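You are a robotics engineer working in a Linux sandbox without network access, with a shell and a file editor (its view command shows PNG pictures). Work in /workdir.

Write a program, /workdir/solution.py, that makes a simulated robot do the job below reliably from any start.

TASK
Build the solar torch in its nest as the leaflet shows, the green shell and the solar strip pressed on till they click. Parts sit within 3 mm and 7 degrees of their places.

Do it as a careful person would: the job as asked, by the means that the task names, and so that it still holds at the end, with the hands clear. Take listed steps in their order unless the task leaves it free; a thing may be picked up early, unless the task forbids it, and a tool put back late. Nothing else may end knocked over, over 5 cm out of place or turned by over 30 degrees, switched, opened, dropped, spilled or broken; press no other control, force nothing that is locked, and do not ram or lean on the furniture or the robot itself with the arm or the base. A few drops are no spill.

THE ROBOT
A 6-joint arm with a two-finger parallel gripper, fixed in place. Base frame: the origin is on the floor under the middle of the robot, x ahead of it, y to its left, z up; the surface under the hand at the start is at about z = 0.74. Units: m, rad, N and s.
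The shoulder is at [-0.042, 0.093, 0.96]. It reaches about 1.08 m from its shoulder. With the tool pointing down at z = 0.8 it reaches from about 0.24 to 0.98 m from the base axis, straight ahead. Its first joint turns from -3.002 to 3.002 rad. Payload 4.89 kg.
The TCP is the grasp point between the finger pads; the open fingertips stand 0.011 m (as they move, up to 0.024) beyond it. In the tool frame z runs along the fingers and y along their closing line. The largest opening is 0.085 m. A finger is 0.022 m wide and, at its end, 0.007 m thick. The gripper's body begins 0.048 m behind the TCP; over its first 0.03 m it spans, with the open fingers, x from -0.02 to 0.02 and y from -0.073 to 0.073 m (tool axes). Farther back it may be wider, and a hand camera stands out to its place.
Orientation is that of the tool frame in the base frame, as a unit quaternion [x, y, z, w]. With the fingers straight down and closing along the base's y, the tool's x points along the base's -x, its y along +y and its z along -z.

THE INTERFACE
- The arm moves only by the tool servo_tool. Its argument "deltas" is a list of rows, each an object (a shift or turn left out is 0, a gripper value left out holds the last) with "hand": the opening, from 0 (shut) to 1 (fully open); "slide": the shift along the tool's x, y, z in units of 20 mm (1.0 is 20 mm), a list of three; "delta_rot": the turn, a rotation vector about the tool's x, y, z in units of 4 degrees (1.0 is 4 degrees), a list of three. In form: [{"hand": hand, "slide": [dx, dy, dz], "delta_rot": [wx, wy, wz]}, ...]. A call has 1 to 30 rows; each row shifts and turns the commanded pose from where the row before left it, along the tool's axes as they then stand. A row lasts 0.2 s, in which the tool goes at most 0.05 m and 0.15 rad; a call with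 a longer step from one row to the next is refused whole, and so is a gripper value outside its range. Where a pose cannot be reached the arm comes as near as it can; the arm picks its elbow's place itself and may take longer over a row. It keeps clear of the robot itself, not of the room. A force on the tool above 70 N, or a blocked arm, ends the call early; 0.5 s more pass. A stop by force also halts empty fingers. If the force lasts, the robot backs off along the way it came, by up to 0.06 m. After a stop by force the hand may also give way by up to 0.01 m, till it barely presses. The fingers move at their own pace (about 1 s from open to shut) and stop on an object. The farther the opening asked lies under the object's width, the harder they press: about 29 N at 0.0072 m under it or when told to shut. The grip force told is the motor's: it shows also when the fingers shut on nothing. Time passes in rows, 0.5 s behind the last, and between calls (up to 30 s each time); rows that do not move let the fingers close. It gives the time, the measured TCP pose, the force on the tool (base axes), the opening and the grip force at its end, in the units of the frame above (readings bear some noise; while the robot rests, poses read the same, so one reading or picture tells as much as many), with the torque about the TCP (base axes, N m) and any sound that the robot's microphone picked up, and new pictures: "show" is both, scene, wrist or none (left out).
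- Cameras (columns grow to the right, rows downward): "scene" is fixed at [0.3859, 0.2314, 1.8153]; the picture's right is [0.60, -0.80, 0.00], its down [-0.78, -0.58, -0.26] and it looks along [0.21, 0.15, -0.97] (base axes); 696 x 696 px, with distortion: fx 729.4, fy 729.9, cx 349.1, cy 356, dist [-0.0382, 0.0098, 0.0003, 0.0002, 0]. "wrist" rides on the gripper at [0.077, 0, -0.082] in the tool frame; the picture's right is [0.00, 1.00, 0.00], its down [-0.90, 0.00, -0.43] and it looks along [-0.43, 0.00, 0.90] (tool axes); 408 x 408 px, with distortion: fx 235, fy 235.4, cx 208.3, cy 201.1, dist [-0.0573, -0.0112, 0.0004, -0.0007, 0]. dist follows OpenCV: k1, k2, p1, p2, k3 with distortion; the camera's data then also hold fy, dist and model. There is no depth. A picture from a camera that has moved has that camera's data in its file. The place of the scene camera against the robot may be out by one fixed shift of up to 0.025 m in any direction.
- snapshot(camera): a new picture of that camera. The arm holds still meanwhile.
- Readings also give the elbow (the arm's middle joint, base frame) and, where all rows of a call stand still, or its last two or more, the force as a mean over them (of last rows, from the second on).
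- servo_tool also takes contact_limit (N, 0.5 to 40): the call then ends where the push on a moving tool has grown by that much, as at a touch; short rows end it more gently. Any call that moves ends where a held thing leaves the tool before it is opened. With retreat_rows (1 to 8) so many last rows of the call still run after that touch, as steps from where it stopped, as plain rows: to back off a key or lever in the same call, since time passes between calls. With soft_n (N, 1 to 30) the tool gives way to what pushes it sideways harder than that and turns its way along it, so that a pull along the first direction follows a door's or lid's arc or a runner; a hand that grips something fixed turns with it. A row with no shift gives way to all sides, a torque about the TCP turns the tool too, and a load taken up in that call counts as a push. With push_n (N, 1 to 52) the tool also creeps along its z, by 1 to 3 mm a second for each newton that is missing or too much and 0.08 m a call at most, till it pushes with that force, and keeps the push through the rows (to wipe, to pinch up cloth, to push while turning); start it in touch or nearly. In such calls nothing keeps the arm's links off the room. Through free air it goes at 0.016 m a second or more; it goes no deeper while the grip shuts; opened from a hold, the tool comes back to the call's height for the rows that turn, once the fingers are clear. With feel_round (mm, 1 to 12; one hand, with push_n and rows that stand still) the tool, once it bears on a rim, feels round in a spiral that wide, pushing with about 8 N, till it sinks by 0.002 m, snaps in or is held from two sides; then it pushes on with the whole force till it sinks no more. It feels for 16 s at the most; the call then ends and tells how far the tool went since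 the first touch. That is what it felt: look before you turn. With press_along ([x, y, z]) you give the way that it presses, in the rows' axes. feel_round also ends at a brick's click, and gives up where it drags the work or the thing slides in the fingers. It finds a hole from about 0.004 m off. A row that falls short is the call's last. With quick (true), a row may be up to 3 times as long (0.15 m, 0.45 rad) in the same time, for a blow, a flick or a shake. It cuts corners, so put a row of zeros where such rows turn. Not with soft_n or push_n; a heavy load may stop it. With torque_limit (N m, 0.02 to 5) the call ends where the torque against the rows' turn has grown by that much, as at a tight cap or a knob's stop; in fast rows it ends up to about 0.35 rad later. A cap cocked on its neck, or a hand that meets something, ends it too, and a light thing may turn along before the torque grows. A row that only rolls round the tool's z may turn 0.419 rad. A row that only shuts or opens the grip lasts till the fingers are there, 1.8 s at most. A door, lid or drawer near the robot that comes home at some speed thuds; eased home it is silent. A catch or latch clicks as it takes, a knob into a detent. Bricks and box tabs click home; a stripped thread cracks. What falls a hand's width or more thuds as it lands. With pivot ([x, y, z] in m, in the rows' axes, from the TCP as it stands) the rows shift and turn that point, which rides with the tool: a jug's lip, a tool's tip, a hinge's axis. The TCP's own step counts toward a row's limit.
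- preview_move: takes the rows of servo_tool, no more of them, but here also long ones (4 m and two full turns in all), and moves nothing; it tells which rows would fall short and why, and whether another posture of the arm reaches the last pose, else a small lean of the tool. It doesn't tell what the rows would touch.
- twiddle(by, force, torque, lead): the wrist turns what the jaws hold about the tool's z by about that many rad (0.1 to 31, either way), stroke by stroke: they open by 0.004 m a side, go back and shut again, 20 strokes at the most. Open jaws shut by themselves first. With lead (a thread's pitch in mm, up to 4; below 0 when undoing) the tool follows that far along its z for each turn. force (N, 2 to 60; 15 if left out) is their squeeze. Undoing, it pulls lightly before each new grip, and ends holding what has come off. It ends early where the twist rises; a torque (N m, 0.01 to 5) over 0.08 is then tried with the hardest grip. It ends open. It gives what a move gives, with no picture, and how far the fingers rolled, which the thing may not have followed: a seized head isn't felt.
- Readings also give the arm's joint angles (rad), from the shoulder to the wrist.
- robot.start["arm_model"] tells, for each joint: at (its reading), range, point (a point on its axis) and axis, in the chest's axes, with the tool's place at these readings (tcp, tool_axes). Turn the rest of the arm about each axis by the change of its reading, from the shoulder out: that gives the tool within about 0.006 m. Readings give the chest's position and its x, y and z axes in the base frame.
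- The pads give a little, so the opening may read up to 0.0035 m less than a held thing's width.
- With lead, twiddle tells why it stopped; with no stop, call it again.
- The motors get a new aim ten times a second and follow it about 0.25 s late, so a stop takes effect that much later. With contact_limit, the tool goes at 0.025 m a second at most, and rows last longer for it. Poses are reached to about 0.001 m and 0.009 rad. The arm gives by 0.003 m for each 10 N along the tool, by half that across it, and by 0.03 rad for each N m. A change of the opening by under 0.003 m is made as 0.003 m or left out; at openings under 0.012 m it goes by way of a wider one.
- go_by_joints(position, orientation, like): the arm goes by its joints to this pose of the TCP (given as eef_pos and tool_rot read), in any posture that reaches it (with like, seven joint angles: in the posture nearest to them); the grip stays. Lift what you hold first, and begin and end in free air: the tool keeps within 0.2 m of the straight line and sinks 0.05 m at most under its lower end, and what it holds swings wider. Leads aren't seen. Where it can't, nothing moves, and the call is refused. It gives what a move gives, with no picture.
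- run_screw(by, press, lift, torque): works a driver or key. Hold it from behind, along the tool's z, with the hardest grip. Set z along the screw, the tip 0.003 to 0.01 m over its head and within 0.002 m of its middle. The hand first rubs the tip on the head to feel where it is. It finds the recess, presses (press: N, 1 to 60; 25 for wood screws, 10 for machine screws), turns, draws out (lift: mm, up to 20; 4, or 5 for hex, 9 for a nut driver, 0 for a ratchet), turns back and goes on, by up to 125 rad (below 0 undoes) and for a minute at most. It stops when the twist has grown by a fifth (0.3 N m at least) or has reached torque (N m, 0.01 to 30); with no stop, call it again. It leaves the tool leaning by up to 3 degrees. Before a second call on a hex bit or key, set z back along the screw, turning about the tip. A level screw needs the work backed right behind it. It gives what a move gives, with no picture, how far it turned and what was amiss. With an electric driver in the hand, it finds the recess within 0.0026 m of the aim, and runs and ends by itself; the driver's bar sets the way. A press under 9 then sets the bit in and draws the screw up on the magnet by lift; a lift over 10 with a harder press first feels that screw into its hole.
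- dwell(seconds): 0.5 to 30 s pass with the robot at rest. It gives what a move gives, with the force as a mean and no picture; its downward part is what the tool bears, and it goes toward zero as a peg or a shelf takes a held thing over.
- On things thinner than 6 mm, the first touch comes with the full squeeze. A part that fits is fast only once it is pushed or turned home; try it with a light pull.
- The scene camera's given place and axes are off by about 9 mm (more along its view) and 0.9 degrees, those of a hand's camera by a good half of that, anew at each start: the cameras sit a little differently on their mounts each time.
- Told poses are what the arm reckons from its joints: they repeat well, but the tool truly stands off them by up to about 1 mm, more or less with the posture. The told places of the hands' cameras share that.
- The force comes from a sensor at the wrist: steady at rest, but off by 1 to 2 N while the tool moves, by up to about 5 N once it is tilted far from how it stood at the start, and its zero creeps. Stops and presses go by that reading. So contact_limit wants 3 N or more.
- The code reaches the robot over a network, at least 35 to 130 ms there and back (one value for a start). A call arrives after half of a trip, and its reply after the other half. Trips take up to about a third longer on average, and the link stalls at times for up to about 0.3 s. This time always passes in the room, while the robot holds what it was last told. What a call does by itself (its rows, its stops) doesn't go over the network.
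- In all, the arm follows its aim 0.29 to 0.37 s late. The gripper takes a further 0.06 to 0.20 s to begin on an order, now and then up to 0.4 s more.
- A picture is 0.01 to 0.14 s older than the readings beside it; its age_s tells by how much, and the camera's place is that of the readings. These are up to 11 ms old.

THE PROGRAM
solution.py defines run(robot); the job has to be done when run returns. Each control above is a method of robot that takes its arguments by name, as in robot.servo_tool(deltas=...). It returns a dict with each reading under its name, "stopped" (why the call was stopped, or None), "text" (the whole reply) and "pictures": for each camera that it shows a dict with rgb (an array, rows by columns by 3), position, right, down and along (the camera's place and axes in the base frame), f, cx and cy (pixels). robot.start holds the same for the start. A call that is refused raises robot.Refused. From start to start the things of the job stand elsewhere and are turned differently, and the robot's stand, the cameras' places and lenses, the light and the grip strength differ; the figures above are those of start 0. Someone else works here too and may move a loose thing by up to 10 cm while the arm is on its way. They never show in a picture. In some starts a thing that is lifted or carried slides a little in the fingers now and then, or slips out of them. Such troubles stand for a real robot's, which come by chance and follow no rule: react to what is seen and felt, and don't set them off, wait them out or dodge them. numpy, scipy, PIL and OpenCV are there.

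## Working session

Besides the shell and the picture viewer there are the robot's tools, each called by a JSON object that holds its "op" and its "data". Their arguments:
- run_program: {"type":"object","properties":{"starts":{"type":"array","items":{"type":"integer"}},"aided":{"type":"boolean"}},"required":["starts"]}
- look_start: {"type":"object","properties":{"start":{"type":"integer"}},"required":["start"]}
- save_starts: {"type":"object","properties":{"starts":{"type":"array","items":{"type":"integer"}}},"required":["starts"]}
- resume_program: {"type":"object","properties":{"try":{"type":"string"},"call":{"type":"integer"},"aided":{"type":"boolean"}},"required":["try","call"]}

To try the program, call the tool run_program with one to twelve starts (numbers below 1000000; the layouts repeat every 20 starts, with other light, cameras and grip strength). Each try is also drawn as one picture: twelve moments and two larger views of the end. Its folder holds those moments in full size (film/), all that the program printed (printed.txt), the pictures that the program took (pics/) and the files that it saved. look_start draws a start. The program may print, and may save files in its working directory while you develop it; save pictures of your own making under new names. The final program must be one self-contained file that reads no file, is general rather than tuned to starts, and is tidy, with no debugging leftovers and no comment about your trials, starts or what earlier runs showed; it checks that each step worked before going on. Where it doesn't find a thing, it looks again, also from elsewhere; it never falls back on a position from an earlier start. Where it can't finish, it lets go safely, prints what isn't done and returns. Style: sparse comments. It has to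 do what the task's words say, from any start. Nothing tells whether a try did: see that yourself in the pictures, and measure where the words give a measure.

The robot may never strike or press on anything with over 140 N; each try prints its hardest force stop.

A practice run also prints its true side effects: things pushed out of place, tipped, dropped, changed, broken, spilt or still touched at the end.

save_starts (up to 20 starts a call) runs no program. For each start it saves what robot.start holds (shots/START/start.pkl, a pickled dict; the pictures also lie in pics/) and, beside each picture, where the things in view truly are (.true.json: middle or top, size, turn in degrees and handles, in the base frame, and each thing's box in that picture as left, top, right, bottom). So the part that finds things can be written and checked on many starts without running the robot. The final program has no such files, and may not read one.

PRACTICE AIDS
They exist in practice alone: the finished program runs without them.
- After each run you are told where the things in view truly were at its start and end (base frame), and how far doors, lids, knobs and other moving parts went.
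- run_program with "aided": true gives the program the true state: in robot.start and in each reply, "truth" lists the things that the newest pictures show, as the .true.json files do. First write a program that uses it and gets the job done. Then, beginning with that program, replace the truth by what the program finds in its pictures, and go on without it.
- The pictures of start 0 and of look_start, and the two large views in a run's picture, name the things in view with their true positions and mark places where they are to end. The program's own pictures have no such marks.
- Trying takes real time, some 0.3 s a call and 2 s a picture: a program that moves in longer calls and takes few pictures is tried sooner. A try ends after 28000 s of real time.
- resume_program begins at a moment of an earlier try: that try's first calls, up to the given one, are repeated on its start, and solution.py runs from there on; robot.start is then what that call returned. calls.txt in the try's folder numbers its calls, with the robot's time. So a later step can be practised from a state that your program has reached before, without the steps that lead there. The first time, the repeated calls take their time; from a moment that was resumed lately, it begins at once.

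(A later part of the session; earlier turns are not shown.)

```bash
cd /workdir; ls; ls src dev; wc -l src/*.py; cat src/e_arm.py
```

```text
__pycache__
dev
pics
runs
shots
solution.py
src
start0
dev:
all.py
arm.py
base.py
build.sh
build_inject.sh
build_resume.sh
cal10.pkl
cam.py
final.py
inject.py
lib.py
low0.pkl
low1.pkl
mont.py
nest0.pkl
notes.py
prep10.py
rack0.pkl
replay.py
resume.py
see.py
slips.py
spy.py
sub.py
sumup.py
t1.py
t_a.py
t_b.py
t_bias.py
t_case.py
t_down.py
t_duel.py
t_empty.py
t_hand.py
t_lf.py
t_loc.py
t_low.py
t_low2.py
t_mid.py
t_nest.py
t_nf.py
t_off.py
t_parts.py
t_plan.py
t_rack.py
t_rack2.py
t_reg.py
t_seat.py
t_sv.py
t_table.py
t_up.py
t_up2.py
t_way.py
t_way2.py
tr.py
truth.pkl
tune.py
vis.py
way_battery.pkl
way_board.pkl
x1.py
x2.py
x3.py
x4.py
x5.py

src:
a_geometry.py
b_shapes.py
c_things.py
d_vision.py
e_arm.py
f_bench.py
g_job.py
   73 src/a_geometry.py
  265 src/b_shapes.py
  110 src/c_things.py
  416 src/d_vision.py
  144 src/e_arm.py
  179 src/f_bench.py
  445 src/g_job.py
 1632 total
# ---------------------------------------------------------------- arm

SHOULDER = np.array([0.06, 0.0, 0.96])
DOWN = frame(turn=np.pi * Y)
OPEN = 0.085


class Trouble(Exception):
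    """Something went amiss that another attempt may mend."""


class Failure(Exception):
    """The job can't be finished."""


def raised(pose, height):
    return moved(pose, height * Z)


def bearing(point):
    return np.arctan2(point[1] - SHOULDER[1], point[0] - SHOULDER[0])


def pointing(position, heading, tilt=0.0):
    """The tool looking down and along the heading; a tilt swings the fingers back under the camera."""
    return flat(position, heading) @ DOWN @ frame(turn=tilt * Y)


def wrist(position, axis):
    """For a tool along axis: the fifth joint's axis, and the middles of the three wrist joints."""
    last = position - 0.242 * axis
    x, y, _ = last - SHOULDER
    swing = np.arctan2(y, x) - np.arcsin(min(0.1333 / np.hypot(x, y), 1))
    across = np.array([-np.sin(swing), np.cos(swing), 0])
    ahead = unit(np.cross(axis, across))
    return ahead, np.array([last - 0.0997 * ahead - 0.1333 * across, last - 0.0997 * ahead, last])


def roll_of(pose):
    ahead = wrist(pose[:3, 3], pose[:3, 2])[0]
    return np.arctan2(pose[:3, 1] @ ahead, -pose[:3, 0] @ ahead)


def reachable(pose):
    return 0.25 < np.linalg.norm(wrist(pose[:3, 3], pose[:3, 2])[1][0] - SHOULDER) < 0.802 and abs(roll_of(pose)) < 2.98


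def lifted(pose, height):
    """The pose raised to that height, and drawn in where the arm would not reach it there."""
    high, inward = raised(pose, max(height - pose[2, 3], 0)), -flat(Z, bearing(pose[:3, 3]))[:3, 0]
    poses = (moved(high, share * (high[2, 3] - pose[2, 3]) * inward) for share in np.arange(0, 0.7, 0.1))
    return next(filter(reachable, poses), high)


def arm_points(pose, gap):
    ball = 0.075 * unit(np.array(list(product((-1, 0, 1), repeat=3)), float))
    joints = wrist(pose[:3, 3], pose[:3, 2])[1]
    return np.vstack([apply(pose, hand_points(round(gap / MM))), (joints[:, None] + ball).reshape(-1, 3)])


def between(start, end, share):
    """A pose on the straight way, rolled so that the last joint stays in its range."""
    position = start[:3, 3] + share * (end[:3, 3] - start[:3, 3])
    axis = unit(start[:3, 2] + share * (end[:3, 2] - start[:3, 2]))
    roll = roll_of(start) + share * (roll_of(end) - roll_of(start))
    ahead = wrist(position, axis)[0]
    return from_axes(position, np.sin(roll) * ahead + np.cos(roll) * np.cross(ahead, axis), axis)


def way(start, goals, step):
    """Poses through the goals, each within one row of the one before."""
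    poses = []
    for goal in goals:
        marks = [between(start, goal, i / 8) for i in range(9)]
        count = int(8 * max(max(shift / step, turn / 0.12) for shift, turn in map(apart, marks, marks[1:]))) + 1
        poses += [between(start, goal, (i + 1) / count) for i in range(count)]
        start = goal
    return poses


class Arm:
    """Absolute moves on top of the relative rows; a Kalman filter follows the commanded pose."""

    NOISE = np.diag([0.0004 ** 2] * 3 + [0.003 ** 2] * 3)

    def __init__(self, robot):
        self.robot, self.sounds = robot, []
        self.read(robot.start)
        self.aim, self.doubt = self.pose, self.NOISE
        self.mount = inv(self.pose) @ camera_pose(robot.start["pictures"]["wrist"])

    def read(self, reply):
        self.reply = reply
        self.pose = frame(reply["eef_pos"], Rotation.from_quat(reply["tool_rot"]).as_rotvec())
        self.gap = reply["finger_gap"]
        self.sounds += [str(reply["heard"])] if reply.get("heard") else []

    def view(self):
        return View(self.reply["pictures"]["wrist"], self.pose, self.gap, self.mount)

    def follow(self, start, pushing):
        """Updates the commanded pose from the reading after a call."""
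        error = np.r_[self.pose[:3, 3] - self.aim[:3, 3], turn_of(self.pose @ inv(self.aim))]
        lever = np.eye(6)
        lever[:3, 3:] = np.cross(np.eye(3), self.aim[:3, 3] - start[:3, 3]).T
        self.doubt = lever @ self.doubt @ lever.T + 0.01 * self.NOISE
        spread = np.linalg.inv(self.doubt + self.NOISE)
        if self.reply["stopped"] or pushing or error @ spread @ error > 30:
            self.aim, self.doubt = self.pose, 4 * self.NOISE
        else:
            gain = self.doubt @ spread
            self.doubt = self.doubt - gain @ self.doubt
            self.aim = moved(self.aim, *np.split(gain @ error, 2))

    def go(self, *goals, gap=None, step=0.04, rest=0, show=False, **options):
        """Moves through the goals; False if the move was stopped."""
        poses = way(self.aim, goals, step) + [goals[-1] if goals else self.aim] * rest
        while poses:
            start, rows = self.aim, []
            for pose in poses[:30]:
                delta = inv(self.aim) @ pose
                rows.append({"slide": (delta[:3, 3] / 0.02).tolist(), "delta_rot": (turn_of(delta) / (4 * DEG)).tolist()})
                self.aim = pose
            if gap is not None:
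                rows[0]["hand"] = float(np.clip(gap / OPEN, 0, 1))
            poses = poses[30:]
            try:
                self.read(self.robot.servo_tool(deltas=rows, show="wrist" if show and not poses else "none", **options))
            except self.robot.Refused as refusal:
                self.aim = start
                raise Trouble(refusal)
            self.follow(start, "push_n" in options)
            if self.reply["stopped"]:
                return False
        return True

    def push(self, force, *goals, **options):
        """Pushes along the fingers with that force, where it stands or on the way through the goals."""
        self.go(*goals, step=0.004, rest=0 if goals else 7, push_n=force, **options)

    def hand(self, gap):
        self.read(self.robot.servo_tool(deltas=[{"hand": float(np.clip(gap / OPEN, 0, 1))}]))
```

```bash
cd /workdir; cat src/g_job.py
```

```text
# ---------------------------------------------------------------- the job

@dataclass
class Grip:
    """The tool's pose on a part that lies at pose, with the part's width and the opening to come with."""

    tool: np.ndarray
    pose: np.ndarray
    width: float
    opening: float

    def at(self, pose):
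        return pose @ inv(self.pose) @ self.tool

    def suits(self, gap):
        return 0.5 * self.width < gap < self.width + 6 * MM


class Job(Bench):
    def __init__(self, robot):
        super().__init__(robot)
        self.lower, *_, self.cup, self.lens, self.green, self.strip = self.parts
        self.pressed = self.green, self.strip
        self.done, self.grip, self.lean, self.bumps = [], None, 0, 0

    def seat(self, part):
        if part is self.lower:
            return self.nest.pose @ frame(PARTING * Z)
        return (self.green if part is self.strip else self.lower).pose @ frame(np.array(part.seat) * MM)

    def seated(self, part):
        """Whether the part lies in its place; for those that are pressed on, whether it is ready for that."""
        seat = self.seat(part)
        off = inv(seat) @ part.like(part.pose, seat)
        shift = apply(off, part.model.middle) - part.model.middle
        shift[2] -= np.clip(shift[2], -2.3 * MM * (part is self.strip), 1 * MM)
        note("off seat", part, shift / MM, turn_of(off) / DEG)
        if part in self.pressed:
            return np.linalg.norm(shift * (1, 0.5, 1)) < 2.5 * MM and np.linalg.norm(turn_of(off) * (0.4, 1, 1)) < 4 * DEG
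        # The lens would tip a cup further that rides on a rib.
        tilt = 3 if part is self.cup and self.lens not in self.done else 6
        return np.linalg.norm(shift) < 2.2 * MM and np.linalg.norm(turn_of(off)) < tilt * DEG

    def near_seat(self, part, pose=None):
        pose = part.pose if pose is None else pose
        if pose is None:
            return False
        shift, turn = apart(part.like(pose, self.seat(part)), self.seat(part))
        return shift < 6 * MM and turn < 12 * DEG

    def in_nest(self, point):
        return (np.abs(apply(inv(self.nest.pose), point)[:2]) < (0.112, 0.05)).all()

    def on_rack(self, thing):
        return (np.abs(apply(inv(self.rack.pose), thing.middle)[:2]) < (0.125, 0.035)).all()

    def on_furniture(self, point):
        return any(t.model.distance(apply(inv(t.pose), [(*point[:2], self.top + 0.004)])) < 0 for t in (self.nest, self.rack))

    # ---- looking

    def follow_torch(self, views):
        """The torch shifts a little in the nest, and rocks between two flats."""
        closed = self.green in self.done
        shell, seat, found = self.green if closed else self.lower, self.seat(self.lower), []
        for y, roll in product((-0.8, 0.8), [self.lean] if closed else (-2.5, 2.5)):
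            pose = seat @ frame(y * MM * Y, roll * DEG * X)
            found.append(fit(shell.model, views, pose, self.others(shell, self.lower), (0.5, 0.5, 0.3),
                             (0.02 if closed else 2, 0.1, 0.3), (3, 2, 1.5, 1.5), seat[:3, :3])[::-1])
        quality, pose = best(found)
        note("torch", [f[0] for f in found], (inv(seat) @ pose)[:3, 3] / MM, turn_of(inv(seat) @ pose) / DEG)
        if quality > 0.4:
            shell.pose = self.lower.pose = pose

    def study(self, part, turn=0):
        """Two close pictures of the part; the lens in the torch shows best from the head's side."""
        point, side = part.middle, 1 if roll_of(self.arm.aim) < 0 else -1
        if part is self.lens and self.in_nest(point):
            turn = 0.3 * turn + (yaw_of(self.nest.pose) - bearing(point)) / DEG % 360 - 180
        views = [v for change in (45, -45) for v in self.look(point, turn + side * change, 0.14 + 0.7 * part.model.radius)]
        note("state", "inspect", part)
        self.take_in(part, views)
        return views

    def take_in(self, part, views):
        point = part.middle
        if np.linalg.norm(point - self.rack.middle) < 0.13:
            before = self.rack.pose
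            pose, quality = fit(self.rack.model, views, before, self.others(self.rack), (2, 2, 0.05), (0.02, 0.02, 0.5))
            for thing in [p for p in self.others(self.nest) if quality > 0.4 and self.on_rack(p)]:
                thing.pose = pose @ inv(before) @ thing.pose
        if self.in_nest(point) and self.near_seat(self.lower) and (self.green in self.done or not self.near_seat(self.green)):
            self.follow_torch(views)

    def at_seat(self, part, views):
        seat = part.pose if part is self.lower and self.near_seat(part) else self.seat(part)
        return [polish(part, views, seat @ frame(x * MM * X), self.others(part), hops=0) for x in (-1, 0, 1)]

    def locate(self, part, views):
        """The part's pose near where it was last known; None if it isn't there."""
        others, ground, seat = self.others(part), np.r_[part.middle[:2], self.top], self.seat(part)
        found = self.at_seat(part, views) if self.in_nest(ground) and part is not self.strip else []

        def add(items):
            found.extend(item for item in items if part is self.lower or possible(part, item[1], others, self.top))

        if best(found)[0] < 0.58 and part.foot[2] > self.top + 0.004:
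            pose = seat if self.near_seat(part) and part is not self.lower else part.pose
            starts = [slide(part, views, pose, others)[2]] + [pose] * (part is not self.strip)
            add(polish(part, views, start, others) for start in starts)
            if apart(pose, seat)[0] < 0.03 and part.model.radius < 0.04:
                centre, tilts = frame(part.model.middle), product((0, 20, -20), range(-36, 37, 12))
                tipped = [seat @ centre @ frame(2 * MM * Z, (a * DEG, b * DEG, 0)) @ inv(centre) for a, b in tilts]
                add(shortlist(part, views, tipped, others))
        if best(found)[0] < 0.58:
            poses = [item[1] for item in search(part, views, ground, 0.05, others, part.ups, 5)]
            add(polish(part, views, pose, others, True) for pose in poses[:3] if not self.on_furniture(apply(pose, part.model.middle)))
        if best(found)[0] < 0.58 and min(t.model.distance(apply(inv(t.pose), [ground]), 0.1) for t in others) < 0.06:
            add(shortlist(part, views, rummage(part, views, ground, 0.045, others), others))
        note("locate", part, [f[2:] for f in found])
        merit, pose, *_ = best(found)
        cluttered = self.in_nest(ground) and not self.near_seat(part, pose)
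        return settle(part, views, found, others) if merit > (0.56 if cluttered else 0.48) else None

    def inspect(self, part):
        """Fixes the part's pose from close by; failing that, looks round about, all over, in its seat, and from other sides."""
        known, views, refuted = part.pose, [], []
        guesses = (lambda: known,
                   lambda: self.find(part, views, refuted) if views else None,
                   lambda: self.find(part, self.panorama(), refuted),
                   lambda: self.seat(part))
        for turn, guess in product((0, 25, -25, 70, -70), guesses):
            part.pose = guess()
            if part.pose is not None:
                views = self.study(part, turn)
                pose = self.locate(part, views) if views else None
                if pose is not None:
                    part.pose = pose
                    note("truth", part)
                    return views
                note(">>> not there", part)
                refuted.append(part.foot)
        part.pose = None
        raise Failure(f"the {part.name} was not found")

    # ---- choosing grips

    def fits(self, part, tool, width):
        """The widest opening with which the hand can come down to that pose, or None."""
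        if not (reachable(tool) and reachable(raised(tool, 0.11)) and tool[2, 2] < -0.4 and abs(tool[2, 1]) < 0.4):
            return None
        others = self.others(part, self.lower) if self.near_seat(part) else self.others(part)
        margin = max(1, 2 * self.bumps - 1) * MM
        for opening in (width + 14 * MM, width + 9 * MM, width + 5 * MM):
            stages = (0, width), (0, opening), (0.02, opening)
            if all(self.clearance(raised(tool, h), gap, others, -0.5 * MM - margin) > margin for h, gap in stages):
                return opening
        return None

    def direct_grip(self, part, pose):
        """A grip with which the part can go from that pose straight to its seat."""
        seat, found = self.seat(part), []
        obstacles = [thing for thing in self.others(part, self.nest, *self.done) if thing is not self.rack]
        for rank, (x, y, z, turn, width) in enumerate(part.grips):
            width *= MM
            for same, flip in product(part.looks_like(pose), (0, 180)):
                local = pointing((x * MM, y * MM, z * MM + tip(width)), (turn + flip) * DEG)
                opening = self.fits(part, same @ local, width)
                if opening and reachable(seat @ local) and self.clearance(seat @ local, opening, obstacles) > 2 * MM:
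                    rolls = np.array([roll_of(tool) for tool in (self.arm.aim, same @ local, seat @ local)])
                    cost = rank + 0.2 * np.abs(np.diff(rolls)).sum() - 250 * (opening - width) + 20 * (same @ local)[2, 2]
                    found.append((-cost, Grip(same @ local, same, width, opening)))
        return best(found)[1]

    def free_spot(self, part):
        """A clear place on the bench, near the front of the nest."""
        spots = sorted(product(np.arange(-0.3, 0.31, 0.03), np.arange(-0.26, -0.09, 0.03)), key=lambda s: np.hypot(s[0], s[1] + 0.1))
        points = [apply(self.nest.pose, (x, y, 0)) for x, y in spots]
        points = [p for p in points if np.linalg.norm((p - SHOULDER)[:2]) > 0.42]

        def room(point):
            least = min(t.model.distance(apply(inv(t.pose), [point + 0.005 * Z]), 0.2) for t in self.others(part))
            return min(least - part.model.radius, 0.05)

        return max(points, key=room)

    def any_grips(self, part):
        """Grips from any side, the steep and deep ones first; a skew one turns a part that is free to follow."""
        skews = (0, 15, -15, 30, -30) if part.foot[2] < self.top + 0.004 else (0,)
        ways = product((0, 15, -15, 30, -30, 38, -38, 45, -45), skews, ((9, 0), (5, 0), (2, 0), (2, 4), (2, 9)))
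        ways = sorted(ways, key=lambda w: abs(w[0]) / 30 + abs(w[1]) / 10 - w[2][0] / 5 + w[2][1] / 8)
        for (tilt, skew, (depth, aside)), (middle, axis, width), same, sign in product(ways, part.holds, part.looks_like(part.pose), (1, -1)):
            y = frame(turn=skew * DEG * Z)[:3, :3] @ same[:3, :3] @ axis * sign
            if abs(y[2]) > 0.4 or (aside and abs(tilt) < 30):
                continue
            width = width * MM + abs(np.sin(skew * DEG)) * part.model.radius
            tool = from_axes(apply(same, np.array(middle) * MM), y, unit(y * y[2] - Z)) @ frame(turn=tilt * DEG * Y)
            tool = tool @ frame((aside * MM * np.sign(tool[2, 0]), 0, depth * MM - tip(width)))
            points = apply(inv(tool) @ same, part.model.skin(3 * MM))
            opening = gripper(round(width / MM) + 4).distance(points) > 0 and self.fits(part, tool, width)
            if opening and gripper(round(opening / MM)).distance(points) > 0:
                yield Grip(tool, same, width, opening)

    def detour(self, part):
        """A grip, and a pose to set the part down in from which it can be taken better; or None."""
        spot, grips = self.free_spot(part), list(self.any_grips(part))
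        # Set down leaning, a part topples onto its base; a long one is stood on its end for that.
        long = part.model.radius > 0.04
        leaning = [part.ups[0] + 0.55 * side for side in (X, -X, Y, -Y) if part.model.high[2] < part.model.radius]
        leaning = [0.3 * Z + X, 0.3 * Z - X] if long else leaning
        ups = [part.ups[0], *leaning, *(up for up in part.ups[1:] if unit(np.array(up)) @ part.pose[2, :3] < 0.9)]
        rests = [[part.resting(up, yaw * DEG, spot) for yaw in range(0, 360, 15)] for up in ups]
        if part.name in RACK_PLACES:
            rests.insert(0, part.looks_like(self.racked(part), True))
        for poses, grip in product(rests, grips):
            steep = [pose for pose in poses if grip.at(pose)[2, 2] < (-0.4 if long else -0.62)]
            for pose in sorted(steep, key=lambda p: abs(roll_of(grip.at(p)) - roll_of(grip.tool))):
                if self.fits(part, grip.at(pose), grip.width):
                    return grip, pose
        return None

    # ---- handling

    def check_hold(self):
        if not self.grip.suits(self.arm.gap):
            raise Trouble("it left the fingers")

    def descend(self, *tools, limit=5):
        """Goes gently down through the poses or to a touch; gives the height left."""
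        self.arm.go(*tools, step=0.004, contact_limit=limit)
        return self.arm.pose[2, 3] - tools[-1][2, 3]

    def pick(self, part, grip, views):
        self.travel(raised(grip.tool, 0.035), grip.opening, rest=1, show=True)
        view, others = self.arm.view(), self.others(part)
        note("state", "hover", part)
        before = min(fit(part.model, [v], grip.pose, others, (1, 1, 0.1), (0.1, 0.1, 1))[1] for v in views)
        now = fit(part.model, [view], grip.pose, others, (1, 1, 0.1), (0.1, 0.1, 1))
        note("hover", part, before, now[1], (inv(grip.pose) @ now[0])[:3, 3] / MM)
        if now[1] < 0.45 * before:
            raise Trouble("it has been moved")
        if self.descend(grip.tool, limit=6) > 2.5 * MM:
            self.bumps += 1
            raise Trouble("something is in the fingers' way")
        slip = (inv(grip.tool) @ self.arm.pose)[:3, 3] * (1, 0, 1)
        self.arm.hand(0)
        if not grip.suits(self.arm.gap):
            self.arm.hand(grip.opening)
            raise Trouble("the fingers did not close on it")
        self.grip, self.held, self.in_hand, part.pose = grip, part, frame(-slip) @ inv(grip.tool) @ grip.pose, None
        note("gripped", part, self.arm.gap / MM, slip / MM, grip.opening / MM)
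        self.move(raised(self.arm.aim, 0.025), step=0.013)
        self.check_hold()

    def look_in_hand(self):
        """Follows a slide of the held part, from the newest picture."""
        view, found = self.arm.view(), []
        note("state", "hand", self.held)
        model, pinch = self.held.model, view.tool @ frame((tip(view.gap) - 0.005) * Z)
        centre = view.tool @ self.in_hand @ frame(model.middle)
        for drop, swing in product((0, 3, 6, 9), (0, 3, -3, 6, -6, 10, -10)):
            pose = raised(pinch @ frame(turn=swing * DEG * Y) @ inv(pinch) @ view.tool @ self.in_hand, -drop * MM)
            pose, quality = fit(model, [view], pose, [], (0.08, 0.03, 2), (0.03, 1, 0.03), axes=view.tool[:3, :3])
            shift, turn = apart(pose @ frame(model.middle), centre)
            found.append((quality - 0.022 * (shift / MM + turn / DEG), inv(view.tool) @ pose))
        note("in hand", self.held, found[0][0], best(found)[0])
        merit, pose = best(found)
        if merit > 0.25:
            note("slid", (pose - self.in_hand)[:3, 3] / MM, turn_of(pose @ inv(self.in_hand)) / DEG)
            self.in_hand = pose

    def put(self, pose, way_in):
        """Lowers the held part to the pose, feeling about where it catches."""
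        part, lead = self.held, way_in.lead * MM
        self.travel(raised(pose, lead + 0.014) @ inv(self.in_hand), rest=1, show=True)
        for x, y in [(0, 0), (-1, 0), (1, 0), (0, 1), (0, -1)]:
            def tool(height, ahead=0.0):
                shift = apply(flat(height * Z, yaw_of(pose)), ((1.3 * x + ahead) * MM, 1.3 * y * MM, 0))
                return moved(pose, shift) @ inv(self.in_hand)

            self.check_hold()
            self.look_in_hand()
            note("truth", part)
            lowest = max(pose[2, 3] + way_in.floor * MM - apply(tool(0), tip(self.arm.gap) * Z)[2], -2.5 * MM)
            self.move(tool(max(lead, lowest) + 4 * MM), step=0.01)
            bend = [tool(lowest + h * MM, a * way_in.ahead) for h, a in ((6.5, 0), (5, 1), (1, 1)) if way_in.ahead]
            height = lowest + self.descend(*bend, tool(lowest), limit=8 if part is self.lower else 5)
            enough = max(way_in.slack * MM, lowest + 1.2 * MM)
            note("down", part, (x, y), height / MM, lowest / MM, (inv(tool(0)) @ self.arm.pose)[:3, 3] / MM, bool(self.arm.reply["stopped"]))
            if enough < height < lead + 3 * MM and way_in.feel:
                self.arm.push(6, feel_round=way_in.feel)
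                height = self.arm.pose[2, 3] - tool(0)[2, 3]
                note(">>> felt", part, height / MM, (inv(tool(0)) @ self.arm.pose)[:3, 3] / MM, self.arm.reply["stopped"])
            self.check_hold()
            if height < enough:
                return self.release(pose)
            self.move(raised(self.arm.aim, max(lead - height, 0) + 0.014), step=0.01, rest=2, show=True)
        raise Trouble("it does not go in")

    def release(self, pose):
        part, self.held = self.held, None
        part.pose = pose
        self.arm.hand(max(self.grip.width, self.arm.gap, 4 * MM) + 9 * MM)
        if self.arm.aim[2, 2] > -0.6:  # a part stood on its end leans on the hand
            self.move(self.arm.aim @ frame(-0.1 * Z), step=0.01)
        self.move(raised(self.arm.aim, 0.02), step=0.01)

    def drag(self, part):
        """Draws a part that the fingers can't get round into the open, with the shut fingertips on its top."""
        others, skin, above = self.others(part), apply(raised(part.pose, 2 * MM), part.model.skin(5 * MM)), part.middle + Z
        top = above - Z * part.model.hits(part.pose, above, [part.middle], 0.5 * MM)[0][0]

        def room(shift):
            return sum(min(t.model.distance(apply(inv(t.pose), skin + shift / k)) for t in others) * k for k in (1, 2, 5))

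        shifts = sorted((0.05 * flat(Z, yaw * DEG)[:3, 0] for yaw in range(0, 360, 30)), key=room, reverse=True)
        for shift, tilt, yaw in product(shifts[:4], (0, 15, -15, 30, -30), range(0, 360, 15)):
            tool = pointing(top, yaw * DEG, tilt * DEG) @ frame((np.sign(tilt) * 8 * MM, 0, -tip(0)))
            poses = raised(tool, 0.11), raised(tool, 0.02), tool, moved(tool, shift / 2), moved(tool, shift)
            if all(reachable(pose) and self.clearance(pose, 0, others) > 1.5 * MM for pose in poses):
                self.travel(raised(tool, 0.015), 0.0, rest=3)
                self.descend(raised(tool, -0.005), limit=4)
                note("drag", part, shift / MM, tilt, (self.arm.pose - tool)[:3, 3] / MM)
                self.arm.push(5, moved(self.arm.aim, shift))
                part.pose, self.bumps = moved(part.pose, shift), 0
                return self.move(raised(self.arm.aim, 0.02), step=0.01)
        raise Trouble("there is no way to take it")

    def press(self, part):
        """Presses the part on with the shut fingers till it clicks, so that the torch ends on a known flat."""
        keel = apply(inv(self.nest.pose) @ self.lower.pose, (-0.0114, 0, -0.017))
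        self.lean = 3 if keel[1] > 0 else -3
        spot = (0, -self.lean * MM, 0.039 if part is self.strip else 0.035)
        tools = [self.nest.pose @ frame(keel, self.lean * DEG * X) @ pointing(spot + tip(0) * Z, flip) for flip in (0, np.pi)]
        tool = min(tools, key=lambda t: abs(roll_of(t) - roll_of(self.arm.aim)) - 9 * reachable(t))
        self.travel(raised(tool, 0.012), 0.0, rest=3)
        left = self.descend(raised(tool, -0.006), limit=4)
        note("touch", left / MM - 6, keel[1] / MM)
        for force in (23, 29, 36):
            if not self.clicked():
                self.arm.push(force)
                note("push", force, (inv(tool) @ self.arm.pose)[:3, 3] / MM, self.arm.sounds)
        self.move(raised(self.arm.aim, 0.02), step=0.01)
        return self.clicked()

    def clicked(self):
        return any(word in sound for sound in self.arm.sounds for word in ("snap", "click"))

    def let_go(self):
        """Sets down what is still held, and lifts the hand clear."""
        part = self.held
        if part:
            self.arm.hand(0)
            now = self.arm.pose @ self.in_hand
            middle = apply(now, part.model.middle)
            if self.arm.gap > 1.2 * MM:
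                spot = self.free_spot(part)
                pose = moved(now, spot - np.r_[middle[:2], apply(now, part.model.points)[:, 2].min()])
                self.travel(raised(pose @ inv(self.in_hand), 0.02))
                self.descend(raised(pose @ inv(self.in_hand), -0.012))
                self.release(pose)
            else:
                self.held, part.pose = None, part.resting(part.ups[0], yaw_of(now), np.r_[middle[:2], self.top])
        self.arm.go(raised(self.arm.aim, 0.03), step=0.015)

    def step(self, part):
        """Brings the part one step nearer to its place; True once it is there."""
        if part in self.pressed and self.clicked():
            return True
        views = self.inspect(part)
        if self.seated(part):
            if part not in self.pressed or self.press(part):
                return True
            views = self.inspect(part)
        grip = self.direct_grip(part, part.pose)
        if grip:
            self.pick(part, grip, views)
            self.put(self.seat(part), part.way_in)
        elif plan := self.detour(part):
            grip, pose = plan
            note("detour", part, grip.tool[:3, 2], grip.width, pose[2, :3])
            self.pick(part, grip, views)
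            self.put(pose, WayIn(10, 4.8 if self.on_furniture(pose[:3, 3]) else 9))
        else:
            self.drag(part)
        return False

    def persist(self, name, action, attempts):
        """Repeats the action till it gives True, and clears the hand after each trouble."""
        troubled = False
        for _ in range(attempts):
            try:
                if troubled:
                    self.let_go()
                troubled = False
                if action():
                    return
            except Trouble as trouble:
                print(f"{name}: {trouble}")
                troubled = True
        raise Failure(f"no success with the {name}")

    def install(self, part):
        self.arm.sounds, self.bumps = [], 0
        self.persist(part.name, lambda: self.step(part), 18)
        self.done.append(part)

    def check_inside(self):
        """Before the torch is closed: a part may have been nudged while a later one went in."""
        views = self.study(self.lower)
        for part in self.parts[1:-3]:
            merit, part.pose, *_ = best(self.at_seat(part, views))
            note("check", part, merit)
            if merit < 0.48 or not self.seated(part) or part not in self.done:
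                self.done = [other for other in self.done if other is not part]
                self.install(part)
        return True

    def build(self):
        self.persist("survey", self.survey, 3)
        for part in self.parts:
            if part is self.green:
                self.persist("inner parts", self.check_inside, 2)
            if part is self.strip:
                self.persist("torch", lambda: self.study(self.green), 3)
            self.install(part)

    def withdraw(self):
        self.let_go()
        self.rise()
        return True


def run(robot):
    job = Job(robot)
    try:
        job.build()
    except Failure as failure:
        print(f"Stopped: {failure}.")
    try:
        job.persist("retreat", job.withdraw, 3)
    except Failure as failure:
        print(f"Stopped: {failure}.")
    left = [part.name for part in job.parts if part not in job.done]
    print("Not fitted: " + ", ".join(left) if left else "The torch is built.")
```

```bash
cd /workdir; cat src/a_geometry.py src/c_things.py src/f_bench.py
```

```text
"""Builds the solar torch in its nest.

Everything is found by matching shape models to pictures of the wrist camera, which is calibrated
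on the fingers and the nest first. Poses are 4 x 4 matrices in metres; shapes are given in mm.
"""
from dataclasses import dataclass
from functools import lru_cache
from itertools import product

import cv2
import numpy as np
from scipy.spatial import ConvexHull
from scipy.spatial.transform import Rotation

MM = 0.001
DEG = np.pi / 180
X, Y, Z = np.eye(3)


# ---------------------------------------------------------------- poses

def frame(shift=(0, 0, 0), turn=(0, 0, 0)):
    pose = np.eye(4)
    pose[:3, :3] = cv2.Rodrigues(np.array(turn, float))[0]
    pose[:3, 3] = shift
    return pose


def flat(position, yaw):
    return frame(position, yaw * Z)


def from_axes(position, y, z):
    pose = frame(position)
    pose[:3, :3] = np.array([np.cross(y, z), y, z]).T
    return pose


def inv(pose):
    out = np.eye(4)
    out[:3, :3] = pose[:3, :3].T
    out[:3, 3] = -pose[:3, :3].T @ pose[:3, 3]
    return out


def apply(pose, points):
    return np.asarray(points) @ pose[:3, :3].T + pose[:3, 3]


def moved(pose, shift=(0, 0, 0), turn=(0, 0, 0)):
    """The pose shifted, and turned about its own origin, along the base's axes."""
    out = frame(pose[:3, 3] + shift, turn)
    out[:3, :3] = out[:3, :3] @ pose[:3, :3]
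    return out


def turn_of(pose):
    return Rotation.from_matrix(pose[:3, :3]).as_rotvec()


def yaw_of(pose):
    return np.arctan2(pose[1, 0], pose[0, 0])


def apart(a, b):
    """Distance and angle between two poses."""
    return np.linalg.norm(a[:3, 3] - b[:3, 3]), np.linalg.norm(turn_of(inv(a) @ b))


def unit(v):
    return v / (np.linalg.norm(v, axis=-1, keepdims=True) + 1e-12)


# ---------------------------------------------------------------- things

@dataclass
class WayIn:
    """Heights in mm over a part's place: where it can first catch, how high it may come to rest, and how low
    the fingertips may go. Also how far it is felt about where it catches, and swerves towards the head near the end."""

    lead: float
    slack: float
    floor: float = -99.0
    feel: float = 0.0
    ahead: float = 0.0


@dataclass(eq=False)
class Thing:
    """Lengths in mm.

    ups: the directions that can point up when it lies on a top, the usual one first.
    seat: its place in the torch, from the middle of the plane where the shells meet.
    grips: (x, y, height of the fingertips, turn, width) from above, the best first.
    holds: (middle, closing axis, width) for taking it from any side.
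    symmetry: HALF if a half turn about z changes nothing, ROUND if no turn about x does.
    """

    name: str
    model: Model
    ups: tuple = (Z,)
    seat: tuple = None
    way_in: WayIn = None
    grips: tuple = ()
    holds: tuple = ()
    symmetry: int = 0
    pose: np.ndarray = None

    @property
    def middle(self):
        return apply(self.pose, self.model.middle)

    @property
    def foot(self):
        """The point of the top that bears it, under its middle."""
        return np.r_[self.middle[:2], apply(self.pose, self.model.points)[:, 2].min()]

    def resting(self, up, yaw, point):
        """Its pose with that direction up and its middle over a point of the top that bears it."""
        up = unit(np.array(up, float))
        pose = frame(turn=yaw * Z) @ inv(from_axes((0, 0, 0), unit(np.cross(up, X if abs(up[0]) < 0.8 else -Z)), up))
        pose[:3, 3] = point - apply(pose, self.model.middle) * (1, 1, 0) - (self.model.points @ up).min() * Z
        return pose

    def looks_like(self, pose, all_round=False):
        """The poses that can't be told from this one; of a round thing that lies, those with y level."""
        if self.symmetry == HALF:
            return [pose, pose @ frame(turn=np.pi * Z)]
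        if self.symmetry != ROUND:
            return [pose]
        axis = pose[:3, 0]
        sides = [flat(Z, yaw * DEG)[:3, 1] for yaw in range(0, 360, 30)] if abs(axis[2]) > 0.95 else [np.cross(Z, axis)]
        poses = [from_axes(pose[:3, 3], unit(y - axis * (axis @ y)), unit(np.cross(axis, y))) for y in sides]
        return poses + [p @ frame(turn=np.pi * X) for p in poses if all_round]

    def like(self, pose, wanted):
        """Of the poses that look the same, the one nearest to the wanted one."""
        if self.symmetry == ROUND:
            axis = pose[:3, 0] * (-1 if self.model.high[0] < 3 * MM and pose[:3, 0] @ wanted[:3, 0] < 0 else 1)
            y = unit(wanted[:3, 1] - axis * (axis @ wanted[:3, 1]) + np.cross(wanted[:3, 2], axis))
            return from_axes(pose[:3, 3], y, np.cross(axis, y))
        if self.symmetry == HALF and pose[:3, 0] @ wanted[:3, 0] < 0:
            return pose @ frame(turn=np.pi * Z)
        return pose


HALF, ROUND = 1, 2
PARTING = 39.9 * MM
RACK_PLACES = {"lamp cup": (-27, 0, 30.7), "lens": (-90, 0, 30.5), "solar strip": (75, 0, 18)}


def make_parts():
    """The parts in the leaflet's order."""
    return [
        Thing("lower shell", lower_shell(), [(0.077, 0, 1)], (0, 0, 0), WayIn(14, 5),
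              [(x, 0, z, 0, 42) for z in (-14, -9) for x in (-12, -22, -34, -44)],
              [((x, 0, -6), Y, 42) for x in (0, 20, -25, -55)]),
        Thing("pin block", pin_block(), [Z, -X, Y, -Y, X, -Z, (1, 0, -0.78)], (-65.5, 0, -13), WayIn(13, 5.7, 13.7, 3),
              [(0, 0, z, 0, 26) for z in (10.5, 14, 16.5)],
              [((0, 0, 10.5), Y, 26), ((0, 0, 16), X, 14), ((0, 0, 10.4), Z, 21)]),
        Thing("battery", battery(), [Z, Y, -Y, -Z, X, -X], (-32.85, 0, -13), WayIn(13, 5.7, 13.7, 3),
              [(x, 0, z, 0, 26) for z in (10.5, 14, 17) for x in (0, -9, 9)],
              [((0, 0, 11), Y, 26), ((0, 0, 11), X, 45), ((0, 0, 11), Z, 22)]),
        Thing("circuit board", circuit_board(), [Z, (1, 0, -0.5), (-1, 0, -0.5), (0, -1, -0.55), -Z, (0, 1, -0.65)],
              (6.7, 0, -2.9), WayIn(5.5, 3.4, 3.7, 2), [(0, 0.85, z, 0, 10) for z in (5, 8)],
              [((0, 0.85, 9), Y, 10), ((0, 0.85, 9), X, 15.6), ((0, 0, 1), Y, 26), ((0, 0, 1), X, 27), ((0, 0.85, 6.8), Z, 13.6)]),
        Thing("switch", switch(), [Z, Y, X, -Z], (31.8, 0, -13), WayIn(10, 4.8, 13.7, 3),
              [(0, 0, z, 0, 12) for z in (13, 15.5)],
              [((0, 0, 10), Y, 12), ((0, 0, 10), X, 14), ((0, 0, 10), Z, 20)], HALF),
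        Thing("lamp cup", lamp_cup(), [(0.57, 0, 1), -X, X], (60.3, 0, -0.4), WayIn(11, 2.5, 0.9, ahead=1.4),
              [(12.7, 0, z, 0, 45) for z in (-1, 2.5)],
              [((12.7, 0, 0), Y, 45), ((-10.7, 0, 0), Y, 16)], ROUND),
        Thing("lens", Model([(turned((-1.1, 22.4), (1.1, 22.4)), GLASS, PLAIN)]), [X], (78.85, 0, -1.2), WayIn(11, 5, 24.2),
              [(0, 0, z, 90, 2.3) for z in (15.5,)], [((0, 0, 0), Y, 45)], ROUND),
        Thing("green shell", upper_shell(), [Z, (0.077, 0, -1)], (0, 0, 0), WayIn(7, 3.9, -4),
              [(x, 0, z, 0, 42) for z in (1.5, 5) for x in (-10, 8, -26, -42)],
              [((x, 0, 6), Y, 42) for x in (0, 20, -25, -55)]),
        Thing("solar strip", solar_strip(), [Z, -Z], (-11.4, 0, 18.6), WayIn(3.7, 2.9, 0.7),
              [(x, 0, z, 0, 25) for z in (-1, 0.5, 1.2) for x in (0, -10, 10)],
              [((x, 0, 1.4), Y, 25) for x in (0, -15, 15)], HALF),
    ]


# ---------------------------------------------------------------- finding things and moving among them

class Bench:
    """Knows where the things are and keeps the arm clear of them."""

    HIGH = 0.33  # over the top, above everything that stands on it
    LOOSE = 0.033  # height of the tallest loose part

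    def __init__(self, robot):
        self.arm = Arm(robot)
        self.scene = robot.start["pictures"]["scene"]
        self.parts = make_parts()
        self.nest, self.rack, self.leaflet = Thing("nest", nest()), Thing("rack", rack()), Thing("leaflet", leaflet())
        self.walls = Thing("walls", None)
        self.top, self.bounds = 0.74, None
        self.held = self.in_hand = None
        self.surveys = 0

    def others(self, *but):
        things = [self.nest, self.rack, self.leaflet, self.walls, *self.parts]
        return [thing for thing in things if thing.pose is not None and thing not in but]

    def clearance(self, tool, gap, things, floor=0.0):
        """The least distance of the arm and its load from the things, and from a floor over the top."""
        points = arm_points(tool, gap)
        if self.held:
            points = np.vstack([points, apply(tool @ self.in_hand, self.held.model.skin(6 * MM))])
        return min([points[:, 2].min() - self.top - floor] + [t.model.distance(apply(inv(t.pose), points)) for t in things])

    def free(self, tool, gap):
        return reachable(tool) and self.clearance(tool, gap, self.others(), self.LOOSE) > 0.01

    def move(self, *goals, **options):
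        if not self.arm.go(*goals, **options):
            raise Trouble(self.arm.reply["stopped"])

    def route(self, goal, gap):
        """The ends of the lowest free way across to over the goal, or None."""
        start, gaps = self.arm.aim, {self.arm.gap, self.arm.gap if gap is None else gap}
        for height in np.arange(min(start[2, 3], goal[2, 3]), self.top + 0.4, 0.01):
            a, b = lifted(start, height), lifted(goal, height)
            if all(self.free(pose, g) for pose in [a, b] + way(a, [b], 0.02) for g in gaps):
                return a, b
        return None

    def travel(self, goal, gap=None, **options):
        """Goes up, across and down to the goal."""
        ends = self.route(goal, gap)
        if not ends:
            raise Trouble("there is no free way")
        a, b = ends
        if gap is not None:
            self.move(a)
        self.move(a, a, b, b, goal, gap=gap, **options)

    def picture(self, tool):
        self.travel(tool, None if self.arm.gap > 0.08 else OPEN, rest=1, show=True)
        return self.arm.view()

    def look(self, point, turn, distance=0.16, tilt=0):
        """One picture of the point or none, from as near to the turn off its bearing and the tilt (degrees) as is free."""
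        changes = product((0, 20, -20, 40, -40, 70, -70), (0, 15, -15, -30, -45), (0, 0.025, 0.05, 0.09, 0.14))
        for yaw, lean, extra in sorted(changes, key=lambda c: abs(c[0]) / 40 + abs(c[1]) / 20 + c[2] / 0.04):
            tool = pointing(point, bearing(point) + (turn + yaw) * DEG, (tilt + lean) * DEG)
            tool = tool @ frame(-apply(self.arm.mount, (distance + extra) * Z))
            if self.free(tool, OPEN) and self.route(tool, OPEN):
                return [self.picture(tool)]
        return []

    def overlook(self, point, turn, tilt):
        """A picture from high up, with the wrist over the point."""
        centre = (*point[:2], self.top + self.HIGH + 0.242 * np.cos(tilt * DEG))
        tool = pointing(centre, bearing(point) + turn * DEG, tilt * DEG) @ frame(0.242 * Z)
        self.rise()
        return self.picture(tool)

    def rise(self):
        for height in np.arange(self.top + self.HIGH, self.arm.aim[2, 3] + 0.01, -0.02):
            if reachable(lifted(self.arm.aim, height)):
                return self.move(lifted(self.arm.aim, height))

    def find_nest(self):
        """Looks from over the middle of what the scene camera shows of the bench."""
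        scene = View(self.scene, frame(9 * Z), OPEN, frame(-9 * Z) @ camera_pose(self.scene))
        plan = Plan([scene], (*scene.eye[:2], self.top), 1.5, 0.02, [])
        middle = plan.points[plan.bare.ravel()].mean(0)
        found = []
        for tilt, turn in product((30, 10), (0, 90, -90, 150)):
            view = self.overlook(middle, turn, tilt)
            plan = Plan([view], (*view.eye[:2], self.top), 0.5, 0.006, [])
            for point in blobs(self.nest, plan)[:4]:
                pose = search(self.nest, [view], point, 0.04, [], [Z], 1)[0][1]
                for way_round in (pose, pose @ frame(turn=np.pi * Z)):
                    found.append(fit(self.nest.model, [view], way_round, [], (5, 5, 1), (0.1, 0.1, 3))[::-1])
            quality, self.nest.pose = best(found)
            note("nest", quality)
            if quality > 0.74:
                return
        if quality < 0.55:
            raise Trouble("the nest was not found")

    def panorama(self):
        """Pictures of the whole bench, from other sides each time."""
        turns = np.arange(-150, 151, 60) + (0, 15, -15)[self.surveys % 3] * np.array([0, 1, 1, 1, 1, 0])
        self.surveys += 1
        return [self.overlook(self.nest.middle, turn, 35) for turn in turns[::1 if roll_of(self.arm.aim) > 0 else -1]]

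    def find_furniture(self, views):
        """The bench's edges, the walls to its left and behind it, and the leaflet that stands behind the nest."""
        plan = Plan(views, self.nest.pose[:3, 3], 0.8, 0.008, [self.nest])
        _, labels, stats, _ = cv2.connectedComponentsWithStats(cv2.morphologyEx(np.uint8(plan.bare), cv2.MORPH_OPEN, np.ones((5, 5))))
        points = apply(inv(self.nest.pose), plan.points[labels.ravel() == 1 + stats[1:, cv2.CC_STAT_AREA].argmax()])
        self.bounds = points.min(0)[:2], points.max(0)[:2]
        self.walls.model, self.walls.pose = corner(self.bounds[0][0] / MM, self.bounds[1][1] / MM), self.nest.pose
        found, others = [], self.others(self.leaflet)
        for x, y in product((-0.12, 0.12), (0.18, 0.28)):
            point = apply(self.nest.pose, (x, y, 0))
            near = nearest(views, point)
            poses = [self.leaflet.resting(Z, yaw_of(self.nest.pose) + yaw * DEG, point) for yaw in range(-36, 37, 6)]
            pose = match_colours(self.leaflet, near, poses, 0.15, others, 40)[0][2]
            found.append(refine(self.leaflet, near, refine(self.leaflet, near, pose, others)[1], others))
        self.leaflet.pose = best(found)[1]
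        note("leaflet", [f[2:] for f in found], self.bounds)

    def calibrate(self):
        stations = [(135, 0, -0.06), (45, 20, 0.06), (-45, 0, 0.06), (-135, 20, -0.06)][::1 if roll_of(self.arm.aim) < 0 else -1]
        views = [v for turn, tilt, x in stations for v in self.look(apply(self.nest.pose, (x, 0, 0.015)), turn, 0.19, tilt)]
        if len(views) < 3:
            raise Trouble("the nest can't be seen from close by")
        # All views share this matrix, so the earlier ones are corrected too.
        self.arm.mount[:], self.nest.pose, quality = calibrate(self.nest, views)
        self.top = self.nest.pose[2, 3]
        note("calibrated", quality, self.nest.pose[:3, 3], yaw_of(self.nest.pose) / DEG)
        if quality < 0.5:
            raise Trouble("the camera could not be calibrated")
        return views

    def on_bench(self, point):
        local = apply(inv(self.nest.pose), point)[:2]
        return (local > self.bounds[0]).all() and (local < self.bounds[1]).all()

    def find(self, thing, views, refuted=()):
        """The thing's likeliest pose on the bench by its colours and shape, or None."""
        others, radius, found = self.others(thing), thing.model.radius, []
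        plan = Plan(views, self.nest.pose[:3, 3] + 0.008 * Z, 0.72, max(radius / 12, 0.003), others)
        for point in [p - 0.008 * Z for p in blobs(thing, plan) if self.on_bench(p)][:4 + len(refuted)]:
            merit, pose, *more = search(thing, nearest(views, point), point, 0.6 * radius + 0.005, others, thing.ups)[0]
            found.append((merit - 0.4 * sum(np.linalg.norm(point - p) < 0.02 for p in refuted), pose, *more))
            if found[-1][0] > 0.95:
                break
        note("find", thing, [f[2:] for f in found])
        return best(found)[1]

    def racked(self, part):
        return self.rack.pose @ frame(np.array(RACK_PLACES[part.name]) * MM)

    def survey(self):
        """Finds everything, and calibrates the camera on the way."""
        self.arm.mount = find_mount(self.arm.view())
        self.find_nest()
        views = self.panorama()
        self.find_furniture(views)
        views += self.calibrate()
        self.rack.pose = self.find(self.rack, views)
        if self.rack.pose is None:
            raise Trouble("the rack was not found")
        strip, shares = self.parts[-1], []
        for self.rack.pose in (self.rack.pose, self.rack.pose @ frame(turn=np.pi * Z)):
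            near = nearest(views, self.rack.middle)
            shares.append((match_colours(strip, near, [self.racked(strip)], 0.015, self.others())[0][1], self.rack.pose))
        self.rack.pose = best(shares)[1]
        note("rack", [s[0] for s in shares])
        for part in self.parts:
            part.pose = self.racked(part) if part.name in RACK_PLACES else None
        for part in sorted((part for part in self.parts if part.pose is None), key=lambda p: -p.model.radius):
            part.pose = self.find(part, views)
        return True
```

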